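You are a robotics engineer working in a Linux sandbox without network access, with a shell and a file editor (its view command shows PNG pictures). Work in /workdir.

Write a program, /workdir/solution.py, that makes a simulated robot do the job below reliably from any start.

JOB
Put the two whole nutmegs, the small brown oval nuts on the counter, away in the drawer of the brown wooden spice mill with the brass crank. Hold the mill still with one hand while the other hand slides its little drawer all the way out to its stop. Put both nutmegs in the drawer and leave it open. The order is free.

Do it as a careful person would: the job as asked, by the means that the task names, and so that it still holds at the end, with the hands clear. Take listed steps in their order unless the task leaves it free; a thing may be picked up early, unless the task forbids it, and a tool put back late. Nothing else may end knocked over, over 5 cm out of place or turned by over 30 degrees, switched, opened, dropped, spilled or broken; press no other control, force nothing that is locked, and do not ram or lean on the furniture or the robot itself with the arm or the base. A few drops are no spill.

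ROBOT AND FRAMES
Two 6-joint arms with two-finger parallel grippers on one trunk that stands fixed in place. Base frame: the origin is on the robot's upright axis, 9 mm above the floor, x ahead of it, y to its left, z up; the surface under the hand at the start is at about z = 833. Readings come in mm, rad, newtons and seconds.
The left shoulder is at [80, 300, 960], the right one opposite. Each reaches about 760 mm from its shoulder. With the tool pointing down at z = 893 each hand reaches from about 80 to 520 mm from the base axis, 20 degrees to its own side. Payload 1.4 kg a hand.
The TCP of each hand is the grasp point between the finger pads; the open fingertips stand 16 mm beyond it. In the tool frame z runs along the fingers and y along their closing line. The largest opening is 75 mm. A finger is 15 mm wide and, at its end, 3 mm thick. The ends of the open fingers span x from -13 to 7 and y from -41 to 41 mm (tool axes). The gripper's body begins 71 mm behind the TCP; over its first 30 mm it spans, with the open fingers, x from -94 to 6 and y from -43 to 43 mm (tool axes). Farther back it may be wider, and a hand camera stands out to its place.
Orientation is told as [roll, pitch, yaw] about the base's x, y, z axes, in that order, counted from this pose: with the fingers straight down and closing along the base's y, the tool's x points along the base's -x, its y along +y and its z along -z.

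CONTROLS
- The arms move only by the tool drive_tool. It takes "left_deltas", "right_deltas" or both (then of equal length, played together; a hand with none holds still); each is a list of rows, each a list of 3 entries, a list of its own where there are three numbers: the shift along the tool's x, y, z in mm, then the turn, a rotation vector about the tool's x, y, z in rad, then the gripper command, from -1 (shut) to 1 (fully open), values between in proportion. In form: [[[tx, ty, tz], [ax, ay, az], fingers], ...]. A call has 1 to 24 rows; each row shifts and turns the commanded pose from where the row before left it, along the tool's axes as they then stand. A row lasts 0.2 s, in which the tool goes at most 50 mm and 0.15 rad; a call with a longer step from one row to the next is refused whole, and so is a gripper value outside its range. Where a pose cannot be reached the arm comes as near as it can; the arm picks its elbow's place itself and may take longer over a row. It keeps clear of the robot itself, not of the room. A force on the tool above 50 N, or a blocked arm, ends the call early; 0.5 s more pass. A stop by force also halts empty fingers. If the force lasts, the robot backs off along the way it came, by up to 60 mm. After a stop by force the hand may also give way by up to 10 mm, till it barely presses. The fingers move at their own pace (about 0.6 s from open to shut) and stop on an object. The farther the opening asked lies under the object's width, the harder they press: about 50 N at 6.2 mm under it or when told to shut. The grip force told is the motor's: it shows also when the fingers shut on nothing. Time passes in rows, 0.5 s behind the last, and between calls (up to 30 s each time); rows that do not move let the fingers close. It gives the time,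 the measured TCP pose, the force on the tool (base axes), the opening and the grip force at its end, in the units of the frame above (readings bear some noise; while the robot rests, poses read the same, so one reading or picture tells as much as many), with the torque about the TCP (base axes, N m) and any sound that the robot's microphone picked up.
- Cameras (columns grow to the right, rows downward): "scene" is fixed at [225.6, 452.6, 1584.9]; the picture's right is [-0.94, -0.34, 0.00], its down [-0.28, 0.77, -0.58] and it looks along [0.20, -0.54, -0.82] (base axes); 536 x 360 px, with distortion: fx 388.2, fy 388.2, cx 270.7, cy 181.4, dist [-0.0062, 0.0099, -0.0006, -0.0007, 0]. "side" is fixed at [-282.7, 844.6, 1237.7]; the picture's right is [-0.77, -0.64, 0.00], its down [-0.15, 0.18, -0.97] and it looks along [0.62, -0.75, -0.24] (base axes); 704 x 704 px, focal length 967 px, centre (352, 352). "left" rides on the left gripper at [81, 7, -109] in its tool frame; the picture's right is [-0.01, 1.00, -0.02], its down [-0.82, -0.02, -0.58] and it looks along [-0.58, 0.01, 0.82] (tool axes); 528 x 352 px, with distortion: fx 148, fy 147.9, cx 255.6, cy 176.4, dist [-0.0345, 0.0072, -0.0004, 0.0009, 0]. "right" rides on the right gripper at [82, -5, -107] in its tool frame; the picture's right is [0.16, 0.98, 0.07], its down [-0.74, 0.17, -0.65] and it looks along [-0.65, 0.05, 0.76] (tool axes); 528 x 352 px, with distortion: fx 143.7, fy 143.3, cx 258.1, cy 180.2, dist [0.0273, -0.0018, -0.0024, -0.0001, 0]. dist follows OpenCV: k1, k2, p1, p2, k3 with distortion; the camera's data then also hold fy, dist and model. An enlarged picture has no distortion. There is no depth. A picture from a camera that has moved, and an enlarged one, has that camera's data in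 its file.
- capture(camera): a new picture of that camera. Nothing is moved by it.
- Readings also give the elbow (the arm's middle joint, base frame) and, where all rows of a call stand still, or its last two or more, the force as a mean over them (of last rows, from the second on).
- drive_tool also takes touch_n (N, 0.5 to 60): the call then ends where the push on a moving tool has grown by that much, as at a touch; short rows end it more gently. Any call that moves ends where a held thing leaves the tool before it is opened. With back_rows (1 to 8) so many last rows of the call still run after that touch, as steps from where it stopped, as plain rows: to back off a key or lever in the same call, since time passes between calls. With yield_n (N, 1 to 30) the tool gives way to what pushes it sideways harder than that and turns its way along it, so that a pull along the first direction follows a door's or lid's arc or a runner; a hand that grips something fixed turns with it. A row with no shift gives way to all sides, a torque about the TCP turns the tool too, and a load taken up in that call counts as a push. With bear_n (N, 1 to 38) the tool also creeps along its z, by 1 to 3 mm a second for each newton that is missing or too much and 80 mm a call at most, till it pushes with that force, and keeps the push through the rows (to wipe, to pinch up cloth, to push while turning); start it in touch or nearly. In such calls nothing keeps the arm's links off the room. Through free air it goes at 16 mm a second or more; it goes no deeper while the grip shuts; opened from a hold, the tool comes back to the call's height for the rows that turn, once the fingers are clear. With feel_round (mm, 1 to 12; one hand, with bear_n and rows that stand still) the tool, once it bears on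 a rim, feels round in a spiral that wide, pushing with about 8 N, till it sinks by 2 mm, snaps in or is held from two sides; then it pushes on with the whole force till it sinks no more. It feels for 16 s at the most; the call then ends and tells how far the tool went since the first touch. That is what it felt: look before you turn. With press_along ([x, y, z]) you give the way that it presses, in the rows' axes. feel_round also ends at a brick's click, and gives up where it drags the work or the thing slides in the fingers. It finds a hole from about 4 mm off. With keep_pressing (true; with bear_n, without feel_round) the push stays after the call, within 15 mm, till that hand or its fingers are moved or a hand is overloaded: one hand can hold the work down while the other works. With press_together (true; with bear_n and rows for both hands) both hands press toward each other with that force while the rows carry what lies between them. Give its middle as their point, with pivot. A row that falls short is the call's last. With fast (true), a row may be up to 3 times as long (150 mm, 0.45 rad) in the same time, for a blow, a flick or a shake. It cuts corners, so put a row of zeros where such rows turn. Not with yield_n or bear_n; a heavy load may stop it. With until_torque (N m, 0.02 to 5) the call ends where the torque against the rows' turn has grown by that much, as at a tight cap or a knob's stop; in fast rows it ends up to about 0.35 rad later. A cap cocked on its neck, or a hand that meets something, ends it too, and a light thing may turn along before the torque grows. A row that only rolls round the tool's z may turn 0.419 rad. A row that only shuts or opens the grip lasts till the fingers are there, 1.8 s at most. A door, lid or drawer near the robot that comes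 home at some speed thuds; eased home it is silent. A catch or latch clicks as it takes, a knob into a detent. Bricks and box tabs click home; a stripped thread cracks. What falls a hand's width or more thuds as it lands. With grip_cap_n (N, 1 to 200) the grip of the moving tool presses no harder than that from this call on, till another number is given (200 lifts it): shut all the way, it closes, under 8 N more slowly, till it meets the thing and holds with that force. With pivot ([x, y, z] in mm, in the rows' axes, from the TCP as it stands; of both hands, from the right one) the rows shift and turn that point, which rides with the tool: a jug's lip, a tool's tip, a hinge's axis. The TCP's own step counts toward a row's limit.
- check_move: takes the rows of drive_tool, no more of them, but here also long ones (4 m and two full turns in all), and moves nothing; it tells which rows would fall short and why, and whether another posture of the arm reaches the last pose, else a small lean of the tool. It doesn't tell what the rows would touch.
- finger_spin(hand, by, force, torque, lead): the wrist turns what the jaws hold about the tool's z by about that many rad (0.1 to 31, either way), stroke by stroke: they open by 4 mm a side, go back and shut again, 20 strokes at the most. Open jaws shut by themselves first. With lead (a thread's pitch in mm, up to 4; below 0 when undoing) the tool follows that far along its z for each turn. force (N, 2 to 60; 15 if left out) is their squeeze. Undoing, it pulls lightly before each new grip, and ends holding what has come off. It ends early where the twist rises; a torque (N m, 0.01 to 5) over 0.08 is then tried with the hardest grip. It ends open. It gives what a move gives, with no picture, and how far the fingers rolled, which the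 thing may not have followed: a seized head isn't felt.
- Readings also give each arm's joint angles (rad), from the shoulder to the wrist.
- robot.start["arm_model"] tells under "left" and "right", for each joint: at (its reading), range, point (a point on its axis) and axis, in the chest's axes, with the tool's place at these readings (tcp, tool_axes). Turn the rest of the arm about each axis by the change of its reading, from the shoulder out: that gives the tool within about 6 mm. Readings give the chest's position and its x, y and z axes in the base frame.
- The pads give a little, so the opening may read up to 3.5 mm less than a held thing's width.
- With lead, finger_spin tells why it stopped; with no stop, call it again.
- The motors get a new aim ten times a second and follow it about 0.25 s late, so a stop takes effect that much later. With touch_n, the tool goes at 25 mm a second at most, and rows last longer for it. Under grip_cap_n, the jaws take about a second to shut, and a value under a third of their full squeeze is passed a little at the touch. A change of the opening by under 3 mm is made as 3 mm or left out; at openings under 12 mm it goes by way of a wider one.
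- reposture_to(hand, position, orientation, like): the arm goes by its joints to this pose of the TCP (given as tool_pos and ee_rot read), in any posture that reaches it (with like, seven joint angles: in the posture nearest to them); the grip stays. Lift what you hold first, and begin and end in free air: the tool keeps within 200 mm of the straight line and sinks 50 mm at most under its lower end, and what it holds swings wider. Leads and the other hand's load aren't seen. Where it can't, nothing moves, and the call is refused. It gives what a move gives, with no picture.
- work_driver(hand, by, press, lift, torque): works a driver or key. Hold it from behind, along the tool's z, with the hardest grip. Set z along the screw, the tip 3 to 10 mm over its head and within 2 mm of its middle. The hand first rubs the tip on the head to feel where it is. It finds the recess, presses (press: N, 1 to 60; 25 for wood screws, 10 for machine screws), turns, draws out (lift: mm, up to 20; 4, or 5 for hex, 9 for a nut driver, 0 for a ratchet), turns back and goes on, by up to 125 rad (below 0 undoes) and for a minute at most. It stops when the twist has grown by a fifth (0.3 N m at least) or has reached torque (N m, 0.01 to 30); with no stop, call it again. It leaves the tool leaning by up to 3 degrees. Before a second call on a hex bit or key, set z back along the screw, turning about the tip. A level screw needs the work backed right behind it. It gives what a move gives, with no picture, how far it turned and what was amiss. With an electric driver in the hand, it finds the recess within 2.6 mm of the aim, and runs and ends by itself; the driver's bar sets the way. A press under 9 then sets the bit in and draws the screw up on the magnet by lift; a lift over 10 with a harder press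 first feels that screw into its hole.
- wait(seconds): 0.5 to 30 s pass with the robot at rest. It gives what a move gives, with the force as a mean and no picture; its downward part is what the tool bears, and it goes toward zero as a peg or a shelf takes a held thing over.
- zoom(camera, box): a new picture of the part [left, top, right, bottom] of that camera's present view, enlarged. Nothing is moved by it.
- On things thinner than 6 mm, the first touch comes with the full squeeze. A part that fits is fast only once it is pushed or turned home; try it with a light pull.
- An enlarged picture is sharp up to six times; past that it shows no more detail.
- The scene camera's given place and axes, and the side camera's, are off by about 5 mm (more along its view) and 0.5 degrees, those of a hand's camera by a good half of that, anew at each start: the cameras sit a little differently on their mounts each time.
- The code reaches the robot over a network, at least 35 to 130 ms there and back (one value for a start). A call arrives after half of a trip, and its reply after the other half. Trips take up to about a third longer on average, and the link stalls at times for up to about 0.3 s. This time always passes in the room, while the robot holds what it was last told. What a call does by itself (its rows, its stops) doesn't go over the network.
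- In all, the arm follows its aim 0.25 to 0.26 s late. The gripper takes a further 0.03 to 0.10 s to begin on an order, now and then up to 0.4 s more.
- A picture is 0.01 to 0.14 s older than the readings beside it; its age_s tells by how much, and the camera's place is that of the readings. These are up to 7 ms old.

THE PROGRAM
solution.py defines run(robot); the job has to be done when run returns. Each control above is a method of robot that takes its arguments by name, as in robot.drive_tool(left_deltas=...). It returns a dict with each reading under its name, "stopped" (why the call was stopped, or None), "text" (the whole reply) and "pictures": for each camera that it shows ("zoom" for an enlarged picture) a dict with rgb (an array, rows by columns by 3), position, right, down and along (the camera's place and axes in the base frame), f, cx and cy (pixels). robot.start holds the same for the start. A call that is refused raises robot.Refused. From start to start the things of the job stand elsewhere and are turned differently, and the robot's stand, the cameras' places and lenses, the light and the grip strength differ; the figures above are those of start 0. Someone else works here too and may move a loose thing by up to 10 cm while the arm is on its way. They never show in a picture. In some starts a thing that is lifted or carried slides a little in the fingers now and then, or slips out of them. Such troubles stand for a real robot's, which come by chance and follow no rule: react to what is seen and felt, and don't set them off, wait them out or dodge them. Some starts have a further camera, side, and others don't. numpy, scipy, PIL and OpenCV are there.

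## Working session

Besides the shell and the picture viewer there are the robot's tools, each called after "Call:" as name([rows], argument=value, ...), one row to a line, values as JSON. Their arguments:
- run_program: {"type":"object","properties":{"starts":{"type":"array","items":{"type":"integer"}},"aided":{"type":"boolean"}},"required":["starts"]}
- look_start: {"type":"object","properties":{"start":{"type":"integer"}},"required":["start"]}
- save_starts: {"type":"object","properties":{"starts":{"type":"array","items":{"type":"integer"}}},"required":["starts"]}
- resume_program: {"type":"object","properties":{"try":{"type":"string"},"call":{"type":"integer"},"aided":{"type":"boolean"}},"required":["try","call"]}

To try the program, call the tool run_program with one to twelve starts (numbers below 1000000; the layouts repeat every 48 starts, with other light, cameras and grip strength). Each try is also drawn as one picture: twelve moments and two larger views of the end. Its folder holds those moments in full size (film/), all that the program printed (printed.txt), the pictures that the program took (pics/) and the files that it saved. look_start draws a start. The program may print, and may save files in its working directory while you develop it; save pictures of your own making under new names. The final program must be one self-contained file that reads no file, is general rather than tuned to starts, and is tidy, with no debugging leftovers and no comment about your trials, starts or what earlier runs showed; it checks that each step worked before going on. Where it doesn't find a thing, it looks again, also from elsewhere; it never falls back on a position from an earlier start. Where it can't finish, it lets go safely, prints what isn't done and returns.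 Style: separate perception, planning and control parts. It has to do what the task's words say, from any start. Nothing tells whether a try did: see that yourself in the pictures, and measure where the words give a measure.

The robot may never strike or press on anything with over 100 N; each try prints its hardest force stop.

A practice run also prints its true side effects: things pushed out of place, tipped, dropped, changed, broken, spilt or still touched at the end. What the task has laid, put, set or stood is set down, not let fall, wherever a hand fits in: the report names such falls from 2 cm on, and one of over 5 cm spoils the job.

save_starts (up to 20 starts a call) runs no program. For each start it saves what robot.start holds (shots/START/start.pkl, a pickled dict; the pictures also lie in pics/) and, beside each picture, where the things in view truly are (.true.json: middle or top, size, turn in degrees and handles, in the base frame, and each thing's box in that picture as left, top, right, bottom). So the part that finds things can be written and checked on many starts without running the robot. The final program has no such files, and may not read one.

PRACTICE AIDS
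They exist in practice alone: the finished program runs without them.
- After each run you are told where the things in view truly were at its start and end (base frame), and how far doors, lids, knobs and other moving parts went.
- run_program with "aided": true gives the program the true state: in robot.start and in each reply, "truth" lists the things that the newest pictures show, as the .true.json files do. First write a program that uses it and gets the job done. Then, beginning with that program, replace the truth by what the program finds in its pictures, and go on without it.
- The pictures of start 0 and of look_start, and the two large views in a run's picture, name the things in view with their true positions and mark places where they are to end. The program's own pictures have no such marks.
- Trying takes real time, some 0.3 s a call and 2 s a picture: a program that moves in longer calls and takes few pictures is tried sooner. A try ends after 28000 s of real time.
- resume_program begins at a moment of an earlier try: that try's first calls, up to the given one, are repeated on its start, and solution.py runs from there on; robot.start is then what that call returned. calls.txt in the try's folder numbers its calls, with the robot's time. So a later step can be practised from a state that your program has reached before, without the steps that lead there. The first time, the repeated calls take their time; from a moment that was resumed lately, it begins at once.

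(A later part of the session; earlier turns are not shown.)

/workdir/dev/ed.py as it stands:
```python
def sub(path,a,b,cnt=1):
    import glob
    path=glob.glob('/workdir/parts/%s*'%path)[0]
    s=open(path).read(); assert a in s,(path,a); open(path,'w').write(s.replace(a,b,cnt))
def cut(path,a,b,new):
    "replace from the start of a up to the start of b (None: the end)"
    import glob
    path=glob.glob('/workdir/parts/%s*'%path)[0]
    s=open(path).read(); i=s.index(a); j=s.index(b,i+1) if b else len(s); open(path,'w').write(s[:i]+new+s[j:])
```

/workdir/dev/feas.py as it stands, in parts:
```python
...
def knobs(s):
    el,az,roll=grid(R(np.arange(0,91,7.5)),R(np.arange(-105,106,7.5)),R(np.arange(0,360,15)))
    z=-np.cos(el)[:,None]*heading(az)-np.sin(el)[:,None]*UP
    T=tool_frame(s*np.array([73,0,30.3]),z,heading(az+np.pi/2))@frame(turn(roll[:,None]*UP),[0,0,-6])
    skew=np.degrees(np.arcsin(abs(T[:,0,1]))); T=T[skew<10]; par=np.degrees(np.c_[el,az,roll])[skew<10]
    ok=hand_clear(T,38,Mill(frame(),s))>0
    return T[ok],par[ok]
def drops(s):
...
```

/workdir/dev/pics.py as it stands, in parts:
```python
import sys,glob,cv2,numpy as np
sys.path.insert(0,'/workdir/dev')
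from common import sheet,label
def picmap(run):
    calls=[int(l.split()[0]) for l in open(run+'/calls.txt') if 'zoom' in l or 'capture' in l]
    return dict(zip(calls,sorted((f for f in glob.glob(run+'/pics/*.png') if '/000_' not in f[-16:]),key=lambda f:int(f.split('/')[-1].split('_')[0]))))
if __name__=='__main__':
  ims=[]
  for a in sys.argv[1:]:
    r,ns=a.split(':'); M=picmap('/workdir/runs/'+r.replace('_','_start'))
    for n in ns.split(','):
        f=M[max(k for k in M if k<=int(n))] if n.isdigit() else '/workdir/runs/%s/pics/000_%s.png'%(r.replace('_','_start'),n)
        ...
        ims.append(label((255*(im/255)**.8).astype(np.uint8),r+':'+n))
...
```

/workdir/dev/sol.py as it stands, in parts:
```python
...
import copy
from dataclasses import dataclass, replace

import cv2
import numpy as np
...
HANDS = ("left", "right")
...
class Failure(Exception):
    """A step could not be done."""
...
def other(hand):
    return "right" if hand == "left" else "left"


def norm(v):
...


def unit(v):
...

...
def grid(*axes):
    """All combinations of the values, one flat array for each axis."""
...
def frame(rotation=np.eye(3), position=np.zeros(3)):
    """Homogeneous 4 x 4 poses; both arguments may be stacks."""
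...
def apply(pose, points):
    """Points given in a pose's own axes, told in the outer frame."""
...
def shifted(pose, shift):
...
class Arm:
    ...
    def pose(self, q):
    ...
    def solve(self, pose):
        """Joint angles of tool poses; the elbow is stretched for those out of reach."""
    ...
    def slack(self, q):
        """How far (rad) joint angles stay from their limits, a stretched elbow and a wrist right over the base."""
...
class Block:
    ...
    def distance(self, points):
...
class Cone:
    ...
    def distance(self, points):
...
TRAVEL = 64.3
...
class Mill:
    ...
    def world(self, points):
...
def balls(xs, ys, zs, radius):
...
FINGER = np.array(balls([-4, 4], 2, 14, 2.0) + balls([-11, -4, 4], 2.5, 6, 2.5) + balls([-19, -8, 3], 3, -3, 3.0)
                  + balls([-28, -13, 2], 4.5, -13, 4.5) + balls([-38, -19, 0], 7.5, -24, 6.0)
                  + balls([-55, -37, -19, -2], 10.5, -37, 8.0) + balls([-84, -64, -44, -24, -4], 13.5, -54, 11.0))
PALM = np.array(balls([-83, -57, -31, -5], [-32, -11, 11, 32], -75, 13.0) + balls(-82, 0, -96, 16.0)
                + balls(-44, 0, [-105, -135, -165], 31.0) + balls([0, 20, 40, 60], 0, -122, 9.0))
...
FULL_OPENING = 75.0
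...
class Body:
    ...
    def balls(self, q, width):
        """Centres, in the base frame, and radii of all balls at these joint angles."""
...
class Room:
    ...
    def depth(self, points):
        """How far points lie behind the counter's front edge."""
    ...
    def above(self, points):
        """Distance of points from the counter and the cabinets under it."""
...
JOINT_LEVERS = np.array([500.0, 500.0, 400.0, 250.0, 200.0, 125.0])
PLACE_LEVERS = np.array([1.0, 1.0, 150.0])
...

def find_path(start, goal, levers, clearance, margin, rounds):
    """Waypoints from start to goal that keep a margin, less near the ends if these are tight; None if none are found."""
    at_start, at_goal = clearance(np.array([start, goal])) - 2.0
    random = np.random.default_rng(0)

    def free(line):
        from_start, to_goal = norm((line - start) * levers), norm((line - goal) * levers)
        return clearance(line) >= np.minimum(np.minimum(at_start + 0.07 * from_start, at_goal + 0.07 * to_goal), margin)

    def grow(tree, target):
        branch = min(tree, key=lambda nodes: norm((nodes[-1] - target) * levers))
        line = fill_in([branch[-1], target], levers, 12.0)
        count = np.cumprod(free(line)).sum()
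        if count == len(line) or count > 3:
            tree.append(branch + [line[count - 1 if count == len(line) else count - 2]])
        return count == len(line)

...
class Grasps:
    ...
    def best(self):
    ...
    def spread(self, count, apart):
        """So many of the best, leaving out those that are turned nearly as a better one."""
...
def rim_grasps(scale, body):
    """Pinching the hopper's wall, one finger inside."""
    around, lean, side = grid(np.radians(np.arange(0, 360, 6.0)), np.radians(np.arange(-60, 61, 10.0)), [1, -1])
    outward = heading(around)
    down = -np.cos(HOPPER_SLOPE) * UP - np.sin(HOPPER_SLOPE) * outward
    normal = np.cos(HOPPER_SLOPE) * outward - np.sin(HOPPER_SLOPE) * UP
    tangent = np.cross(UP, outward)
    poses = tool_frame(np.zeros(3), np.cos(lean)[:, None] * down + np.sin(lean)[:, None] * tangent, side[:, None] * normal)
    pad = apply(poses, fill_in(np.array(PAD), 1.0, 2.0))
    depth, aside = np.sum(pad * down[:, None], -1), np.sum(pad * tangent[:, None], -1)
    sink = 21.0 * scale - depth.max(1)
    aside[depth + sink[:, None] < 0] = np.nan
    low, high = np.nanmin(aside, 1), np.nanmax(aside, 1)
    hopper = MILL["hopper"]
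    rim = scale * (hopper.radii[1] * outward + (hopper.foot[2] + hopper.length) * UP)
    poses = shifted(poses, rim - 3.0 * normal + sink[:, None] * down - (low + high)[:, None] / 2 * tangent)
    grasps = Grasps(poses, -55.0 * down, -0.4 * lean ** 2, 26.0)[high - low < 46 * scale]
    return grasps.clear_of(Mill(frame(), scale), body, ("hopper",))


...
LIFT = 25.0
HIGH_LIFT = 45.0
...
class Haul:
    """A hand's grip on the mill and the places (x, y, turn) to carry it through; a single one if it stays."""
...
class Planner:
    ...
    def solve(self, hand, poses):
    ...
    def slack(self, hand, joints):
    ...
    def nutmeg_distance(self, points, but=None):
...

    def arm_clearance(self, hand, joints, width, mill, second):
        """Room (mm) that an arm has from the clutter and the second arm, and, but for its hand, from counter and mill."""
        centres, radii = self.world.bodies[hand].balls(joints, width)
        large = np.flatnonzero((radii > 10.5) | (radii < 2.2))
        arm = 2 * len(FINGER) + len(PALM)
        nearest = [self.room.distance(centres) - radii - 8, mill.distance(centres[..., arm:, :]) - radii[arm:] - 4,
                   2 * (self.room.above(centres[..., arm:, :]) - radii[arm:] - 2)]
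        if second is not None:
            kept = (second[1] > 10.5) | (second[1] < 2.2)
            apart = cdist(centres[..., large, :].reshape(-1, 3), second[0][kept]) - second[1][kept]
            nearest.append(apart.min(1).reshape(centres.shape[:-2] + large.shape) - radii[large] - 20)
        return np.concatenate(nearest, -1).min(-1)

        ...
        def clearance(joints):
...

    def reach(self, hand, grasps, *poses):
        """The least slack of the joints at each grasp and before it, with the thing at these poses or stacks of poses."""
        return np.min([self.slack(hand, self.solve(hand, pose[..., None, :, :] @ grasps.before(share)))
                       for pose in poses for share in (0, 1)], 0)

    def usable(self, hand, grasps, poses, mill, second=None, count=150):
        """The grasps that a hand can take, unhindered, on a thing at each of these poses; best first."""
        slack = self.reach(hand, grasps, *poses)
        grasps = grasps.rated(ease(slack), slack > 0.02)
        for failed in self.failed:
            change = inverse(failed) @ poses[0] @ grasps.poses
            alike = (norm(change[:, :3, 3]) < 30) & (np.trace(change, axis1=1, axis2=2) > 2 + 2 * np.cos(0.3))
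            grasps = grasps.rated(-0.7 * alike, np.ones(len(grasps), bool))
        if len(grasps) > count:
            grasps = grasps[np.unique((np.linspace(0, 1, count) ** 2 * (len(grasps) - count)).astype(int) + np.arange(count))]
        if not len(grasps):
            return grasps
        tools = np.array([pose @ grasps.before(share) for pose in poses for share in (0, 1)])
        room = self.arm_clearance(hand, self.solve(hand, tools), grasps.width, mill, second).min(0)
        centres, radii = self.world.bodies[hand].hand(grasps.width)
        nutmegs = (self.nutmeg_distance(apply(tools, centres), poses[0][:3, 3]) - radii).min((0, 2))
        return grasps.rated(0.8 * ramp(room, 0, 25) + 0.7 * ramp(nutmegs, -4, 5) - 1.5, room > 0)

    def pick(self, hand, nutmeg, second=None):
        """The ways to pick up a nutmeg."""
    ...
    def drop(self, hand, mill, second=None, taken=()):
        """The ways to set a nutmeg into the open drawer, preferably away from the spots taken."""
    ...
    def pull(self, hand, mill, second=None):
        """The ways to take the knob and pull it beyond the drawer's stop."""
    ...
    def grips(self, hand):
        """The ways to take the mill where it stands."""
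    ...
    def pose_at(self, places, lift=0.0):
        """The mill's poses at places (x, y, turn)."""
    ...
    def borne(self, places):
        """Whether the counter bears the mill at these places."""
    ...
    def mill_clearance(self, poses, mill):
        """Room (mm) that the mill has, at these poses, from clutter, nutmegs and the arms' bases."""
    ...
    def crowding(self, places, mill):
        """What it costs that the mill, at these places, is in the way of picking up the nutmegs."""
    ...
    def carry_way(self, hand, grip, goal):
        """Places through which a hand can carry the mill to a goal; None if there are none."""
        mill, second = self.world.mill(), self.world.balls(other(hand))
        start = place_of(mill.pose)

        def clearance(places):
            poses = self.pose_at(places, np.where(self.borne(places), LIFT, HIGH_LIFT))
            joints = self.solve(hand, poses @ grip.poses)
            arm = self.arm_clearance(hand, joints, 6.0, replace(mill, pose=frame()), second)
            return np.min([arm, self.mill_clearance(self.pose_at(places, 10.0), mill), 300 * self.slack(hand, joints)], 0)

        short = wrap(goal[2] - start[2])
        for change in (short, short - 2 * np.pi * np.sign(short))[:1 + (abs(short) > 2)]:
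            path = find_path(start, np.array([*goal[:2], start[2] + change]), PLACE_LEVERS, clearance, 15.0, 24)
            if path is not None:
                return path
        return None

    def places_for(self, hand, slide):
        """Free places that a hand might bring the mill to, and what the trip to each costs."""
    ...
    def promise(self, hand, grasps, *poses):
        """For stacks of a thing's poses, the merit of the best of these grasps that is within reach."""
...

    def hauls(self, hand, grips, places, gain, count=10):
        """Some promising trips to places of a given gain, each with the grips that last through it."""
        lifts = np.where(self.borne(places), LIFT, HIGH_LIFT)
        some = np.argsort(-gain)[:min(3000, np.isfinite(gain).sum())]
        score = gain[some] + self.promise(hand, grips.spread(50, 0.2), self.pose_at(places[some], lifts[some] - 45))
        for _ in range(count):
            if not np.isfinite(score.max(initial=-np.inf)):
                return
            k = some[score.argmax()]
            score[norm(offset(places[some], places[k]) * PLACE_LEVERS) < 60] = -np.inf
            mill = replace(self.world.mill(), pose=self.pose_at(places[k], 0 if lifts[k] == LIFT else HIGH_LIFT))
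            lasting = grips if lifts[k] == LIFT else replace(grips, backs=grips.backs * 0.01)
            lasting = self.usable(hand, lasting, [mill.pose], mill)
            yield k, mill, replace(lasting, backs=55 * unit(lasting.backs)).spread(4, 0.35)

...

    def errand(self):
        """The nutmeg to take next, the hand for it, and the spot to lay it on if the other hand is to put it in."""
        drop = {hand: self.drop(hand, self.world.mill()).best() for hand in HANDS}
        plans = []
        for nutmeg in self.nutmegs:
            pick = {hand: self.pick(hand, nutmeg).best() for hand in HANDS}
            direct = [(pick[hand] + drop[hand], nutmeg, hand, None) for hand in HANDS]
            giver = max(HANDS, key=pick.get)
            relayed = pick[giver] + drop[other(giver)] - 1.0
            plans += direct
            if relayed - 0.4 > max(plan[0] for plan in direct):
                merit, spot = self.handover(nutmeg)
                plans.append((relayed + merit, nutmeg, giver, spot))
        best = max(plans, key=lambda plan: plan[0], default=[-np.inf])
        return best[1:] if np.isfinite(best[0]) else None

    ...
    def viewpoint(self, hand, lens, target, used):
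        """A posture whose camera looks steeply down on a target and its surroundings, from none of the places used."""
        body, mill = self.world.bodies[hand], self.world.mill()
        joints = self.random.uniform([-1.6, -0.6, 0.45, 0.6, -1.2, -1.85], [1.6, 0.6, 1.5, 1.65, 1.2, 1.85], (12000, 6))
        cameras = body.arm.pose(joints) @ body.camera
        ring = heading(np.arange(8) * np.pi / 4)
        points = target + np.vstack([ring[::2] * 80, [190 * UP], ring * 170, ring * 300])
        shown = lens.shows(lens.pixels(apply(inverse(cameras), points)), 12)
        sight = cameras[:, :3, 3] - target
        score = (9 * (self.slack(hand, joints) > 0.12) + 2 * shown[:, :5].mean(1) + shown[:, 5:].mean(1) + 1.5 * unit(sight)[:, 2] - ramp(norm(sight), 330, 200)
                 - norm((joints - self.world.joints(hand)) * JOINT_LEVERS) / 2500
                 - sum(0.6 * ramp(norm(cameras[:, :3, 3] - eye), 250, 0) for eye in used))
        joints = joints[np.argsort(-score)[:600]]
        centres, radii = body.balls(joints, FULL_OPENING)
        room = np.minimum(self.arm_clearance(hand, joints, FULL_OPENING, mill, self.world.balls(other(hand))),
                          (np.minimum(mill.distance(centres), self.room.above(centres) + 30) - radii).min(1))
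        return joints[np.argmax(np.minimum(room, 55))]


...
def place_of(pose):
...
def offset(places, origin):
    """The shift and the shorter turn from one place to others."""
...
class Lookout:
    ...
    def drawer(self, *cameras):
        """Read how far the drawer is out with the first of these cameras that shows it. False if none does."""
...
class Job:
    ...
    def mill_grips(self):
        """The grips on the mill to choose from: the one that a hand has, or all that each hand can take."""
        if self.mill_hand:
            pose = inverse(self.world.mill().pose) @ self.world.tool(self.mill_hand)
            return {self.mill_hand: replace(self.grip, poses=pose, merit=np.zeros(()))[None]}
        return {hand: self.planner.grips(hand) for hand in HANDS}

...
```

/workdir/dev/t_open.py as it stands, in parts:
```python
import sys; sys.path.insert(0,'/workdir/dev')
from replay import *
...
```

View /tmp/p.png

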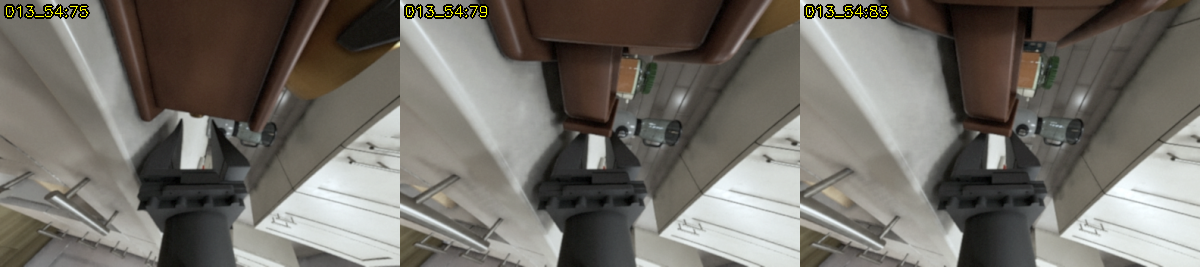

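```bash
cd /workdir && cat > /tmp/e.py <<'E'
import sys; sys.path.insert(0,'/workdir/dev')
from ed import *
# A: separate clearances
cut('p6','def find_path','    def grow','''def find_path(start, goal, levers, clearances, margin, rounds):
    """Waypoints from start to goal that keep a margin in each clearance, less near an end where that one is tight."""
    at_start, at_goal = clearances(np.array([start, goal])).T[..., None] - 2.0
    random = np.random.default_rng(0)

    def free(line):
        from_start, to_goal = norm((line - start) * levers), norm((line - goal) * levers)
        needed = np.minimum(at_start + 0.07 * from_start, at_goal + 0.07 * to_goal)
        return np.all(clearances(line) >= np.minimum(needed, margin), 0)

''')
cut('p7','    def arm_clearance','    def reach','''    def arm_clearances(self, hand, joints, width, mill, second):
        """Room (mm) that an arm has from the clutter, from mill and counter but for its hand, and from the second arm."""
        centres, radii = self.world.bodies[hand].balls(joints, width)
        large = np.flatnonzero((radii > 10.5) | (radii < 2.2))
        arm = 2 * len(FINGER) + len(PALM)
        nearest = [self.room.distance(centres) - radii - 8, mill.distance(centres[..., arm:, :]) - radii[arm:] - 4,
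                   2 * (self.room.above(centres[..., arm:, :]) - radii[arm:] - 2)]
        if second is not None:
            apart = cdist(centres[..., large, :].reshape(-1, 3), second[0][large]) - second[1][large]
            nearest.append(apart.min(1).reshape(centres.shape[:-2] + large.shape) - radii[large] - 20)
        return np.array([room.min(-1) for room in nearest])

    def way_to(self, hand, goal, width, laden=False):
        """Joint waypoints through free air to a posture; a laden hand stays low over the counter if it can."""
        body, mill, second = self.world.bodies[hand], self.world.mill(), self.world.balls(other(hand))
        centres, radii = body.hand(width)

        def clearances(joints):
            points = apply(body.arm.pose(joints), centres)
            near = np.array([mill.distance(points), self.room.above(points), self.nutmeg_distance(points) + 8])
            return np.vstack([self.arm_clearances(hand, joints, width, mill, second), (near - radii).min(-1) - 4,
                              500 * self.slack(hand, joints)])

        def kept_low(joints):
            tips = body.arm.pose(joints)[..., :3, 3]
            return np.vstack([clearances(joints), self.room.depth(tips) - 20, 220 - self.room.above(tips)])

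        for measure, margin in [(kept_low, 24.0)] * laden + [(clearances, 28.0), (clearances, 18.0), (clearances, 8.0)]:
            path = find_path(self.world.joints(hand), goal, JOINT_LEVERS, measure, margin, 250)
            if path is not None:
                return path
        raise Failure(f"the {hand} arm finds no free way")

''')
sub('p7','room = self.arm_clearance(hand, self.solve(hand, tools), grasps.width, mill, second).min(0)','room = self.arm_clearances(hand, self.solve(hand, tools), grasps.width, mill, second).min((0, 1))')
cut('p7','        def clearance(places):','        short = wrap','''        def clearances(places):
            poses = self.pose_at(places, np.where(self.borne(places), LIFT, HIGH_LIFT))
            joints = self.solve(hand, poses @ grip.poses)
            return np.vstack([self.arm_clearances(hand, joints, 6.0, replace(mill, pose=frame()), second),
                              self.mill_clearance(self.pose_at(places, 10.0), mill), 300 * self.slack(hand, joints)])

''')
sub('p7','PLACE_LEVERS, clearance, 15.0, 24)','PLACE_LEVERS, clearances, 15.0, 40)')
sub('p7','''self.arm_clearance(hand, joints, FULL_OPENING, mill, self.world.balls(other(hand))),''','''self.arm_clearances(hand, joints, FULL_OPENING, mill, self.world.balls(other(hand))).min(0),''')
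# B: wider search
cut('p7','    def hauls','    def errand','''    def hauls(self, hand, grips, places, gain):
        """Trips to places of a given gain, the most promising first, each with the grips that last through it."""
        lifts = np.where(self.borne(places), LIFT, HIGH_LIFT)
        some = np.argsort(-gain)[:min(4000, np.isfinite(gain).sum())]
        score = gain[some] + self.promise(hand, grips.spread(50, 0.2), self.pose_at(places[some], lifts[some] - 45))
        while np.isfinite(score.max(initial=-np.inf)):
            k = some[score.argmax()]
            score[norm(offset(places[some], places[k]) * PLACE_LEVERS) < 60] = -np.inf
            mill = replace(self.world.mill(), pose=self.pose_at(places[k], 0 if lifts[k] == LIFT else HIGH_LIFT))
            lasting = grips if lifts[k] == LIFT else replace(grips, backs=grips.backs * 0.01)
            lasting = self.usable(hand, lasting, [mill.pose], mill)
            yield k, mill, replace(lasting, backs=55 * unit(lasting.backs)).spread(4, 0.35)

    def first_possible(self, plans, sources, wanted):
        """The best plan (score, hand, grip, place or None) that has a way; the sources give more till there is one."""
        for _ in range(12):
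            plans += [plan for source in sources for more in islice(source, 12) for plan in more]
            plans.sort(key=lambda plan: -plan[0])
            for _, hand, grip, place in plans[:16]:
                way = [place_of(self.world.mill().pose)] if place is None else self.carry_way(hand, grip, place)
                if way is not None:
                    return Haul(hand, grip, way)
            del plans[:16]
        raise Failure(f"no way was found to {wanted}")

    def opening(self, grips):
        """With which of these grips of each hand the mill is to be held, and where, so that the other can pull the drawer."""
        def holds(hand, some, mill, place, cost):
            holders = (self.world.bodies[hand].balls(joints, 6.0) for joints in self.solve(hand, mill.pose @ some.poses))
            pulls = [self.pull(other(hand), mill, holder).best() for holder in holders]
            return [(some.merit[k] + pulls[k] - cost, hand, some[k], place) for k in np.flatnonzero(np.isfinite(pulls))]

        def elsewhere(hand):
            places, cost = self.places_for(hand, TRAVEL)
            poses = self.pose_at(places, np.where(self.borne(places), 0, HIGH_LIFT))
            gain = self.promise(other(hand), self.knobs.spread(40, 0.3), poses) - cost
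            for k, mill, lasting in self.hauls(hand, grips[hand], places, gain):
                yield holds(hand, lasting, mill, places[k], cost[k])

        plans = [plan for hand in grips for plan in holds(hand, grips[hand].spread(10, 0.3), self.world.mill(), None, 0)]
        sources = [elsewhere(hand) for hand in grips if all(plan[0] < -1.4 for plan in plans)]
        return self.first_possible(plans, sources, "hold the mill with one hand and pull its drawer with the other")

    def parking(self, grips, home, nutmegs):
        """A trip, with one of these grips of each hand, to where these nutmegs can be put in, or home if there are none."""
        now = self.world.mill()
        picks = [{hand: self.pick(hand, nutmeg).best() for hand in HANDS} for nutmeg in nutmegs]
        picks = [pick for pick in picks if np.isfinite(max(pick.values()))]
        change = np.stack(grid(np.arange(-24.0, 25, 12), np.arange(-24.0, 25, 12), np.radians([-12, -6, 0, 6, 12])), -1)
        near = home + change[norm(change[:, :2]) < 28]
        near_cost = (norm((near - home) * PLACE_LEVERS) / 80 + self.crowding(near, now)
                     + 0.06 * np.maximum(15 - self.mill_clearance(self.pose_at(near), now), 0)
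                     + 0.03 * np.maximum(25 + 60 * now.scale - self.room.depth(near * [1, 1, 0]), 0))

        def stowing(drop):
            return sum(np.max([pick[hand] + drop[hand] for hand in HANDS], 0).clip(-12) for pick in picks)

        def trips(hand):
            places, cost = near, near_cost
            if picks:
                more, trip = self.places_for(hand, TRAVEL)
                places, cost = np.vstack([places, more[self.borne(more)]]), np.append(cost, trip[self.borne(more)])
            poses = self.pose_at(places)
            gain = stowing({name: self.promise(name, self.drops.spread(40, 0.3), poses) for name in HANDS}) - cost
            for k, mill, lasting in self.hauls(hand, grips[hand], places, gain):
                worth = stowing({name: self.drop(name, replace(mill, pose=poses[k])).best() for name in HANDS}) - cost[k]
                yield [(lasting.merit[n] + worth, hand, lasting[n], places[k]) for n in range(len(lasting))]

        return self.first_possible([], [trips(hand) for hand in grips], "set the mill down where it is wanted")

''')
sub('p0','from dataclasses import dataclass, replace\n','from dataclasses import dataclass, replace\nfrom itertools import islice\n')
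sub('p9b','return {hand: self.planner.grips(hand) for hand in HANDS}','grips = {hand: self.planner.grips(hand) for hand in HANDS}\n        return {hand: grips[hand] for hand in HANDS if len(grips[hand])}')
# C
sub('p6','''    poses = shifted(poses, rim - 3.0 * normal + sink[:, None] * down - (low + high)[:, None] / 2 * tangent)
''','''    middle = (low + high) / 2 + 4.5 * np.sin(lean)
    poses = shifted(poses, rim - 3.0 * normal + sink[:, None] * down - middle[:, None] * tangent)
''')
E
python /tmp/e.py && python dev/t_open.py 013_85:22 013_81:33 013_54:25 013_72:28 2>&1 | grep -v "^plans"
```

```text
013_85:22 mill [ 243.67 -686.17   -2.62] counter 970.3521726892307
{'right': (157, np.float64(-0.11))}
right reach 157 0.506 pull 21
Traceback (most recent call last):
  File "/workdir/dev/t_open.py", line 16, in <module>
    try: H=P.opening(G); print(H.hand,H.grip.merit,np.array(H.places))
           ~~~~~~~~~^^^
  File "/workdir/dev/sol.py", line 1456, in opening
    return self.first_possible(plans, sources, "hold the mill with one hand and pull its drawer with the other")
           ~~~~~~~~~~~~~~~~~~~^^^^^^^^^^^^^^^^^^^^^^^^^^^^^^^^^^^^^^^^^^^^^^^^^^^^^^^^^^^^^^^^^^^^^^^^^^^^^^^^^^
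TypeError: f() takes 2 positional arguments but 3 were given
```

```bash
cd /workdir && sed -i '/fp=P.first_possible/,/P.first_possible=f/d' dev/t_open.py && python dev/t_open.py 013_85:22 013_81:33 013_54:25 013_72:28 2>&1 | grep -v "^plans"
```

```text
013_85:22 mill [ 243.67 -686.17   -2.62] counter 970.3521726892307
{'right': (157, np.float64(-0.11))}
right reach 157 0.506 pull 21
right -0.30461741978670864 [[ 243.67 -686.17   -2.62]
 [ 256.66 -644.34   -2.59]
 [ 243.26 -402.11   -1.93]
 [ 243.21 -388.22   -1.88]
 [ 263.49 -356.47   -1.63]
 [ 278.43 -322.33   -1.48]
 [ 279.7  -321.28   -1.49]
 [ 457.91  -77.53   -2.11]
 [ 463.67  -61.17   -2.1 ]]
3.8s
013_81:33 mill [519.01 -77.97   1.55] counter 976.3275289412721
{'left': (5, np.float64(-0.65))}
left reach 5 0.184 pull 60
left -0.6534856681808557 [[519.01 -77.97   1.55]
 [519.01  52.03   2.34]]
0.3s
013_54:25 mill [449.2 306.3   0.8] counter 968.3944644684782
{'left': (14, np.float64(-0.75))}
left reach 14 0.29 pull 3
left -0.7542148580827155 [[449.2 306.3   0.8]
 [479.2 306.3  -0.8]]
0.4s
013_72:28 mill [ 635.8 -277.2    3.1] counter 954.7810811337364
{'right': (43, np.float64(-0.44))}
right reach 43 0.305 pull 60
right -0.43521872515622384 [[ 635.8 -277.2    3.1]]
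0.7s
```

```bash
cd /workdir && grep -h " ! " runs/01[013]*/out.txt | cut -c1-260 | head; for r in 013_start48 013_start54 013_start72; do grep -B3 "drop_nutmeg" runs/$r/out.txt | grep see_drawer; done; python dev/pics.py 013_48:125,154 013_54:201,234 013_72:150,185 013_64:98,135,155
```

```text
 #119 ! l n19 t179 [ 227.3  310.8 1371.3] F [-0.4  0.4 -2.6] w 0.0 23 left hand out of reach, approached as far as the arm can: row 18 (row 18: joint 4 at its end (1 is at the shoulder); short by 7.0 mm and 0.035 rad)
#125 see_drawer -> True 65.0 
#154 see_drawer -> True 65.3 
#201 see_drawer -> True 64.7 
#234 see_drawer -> True 64.8 
#150 see_drawer -> True 65.1 
#185 see_drawer -> True 65.2 
```

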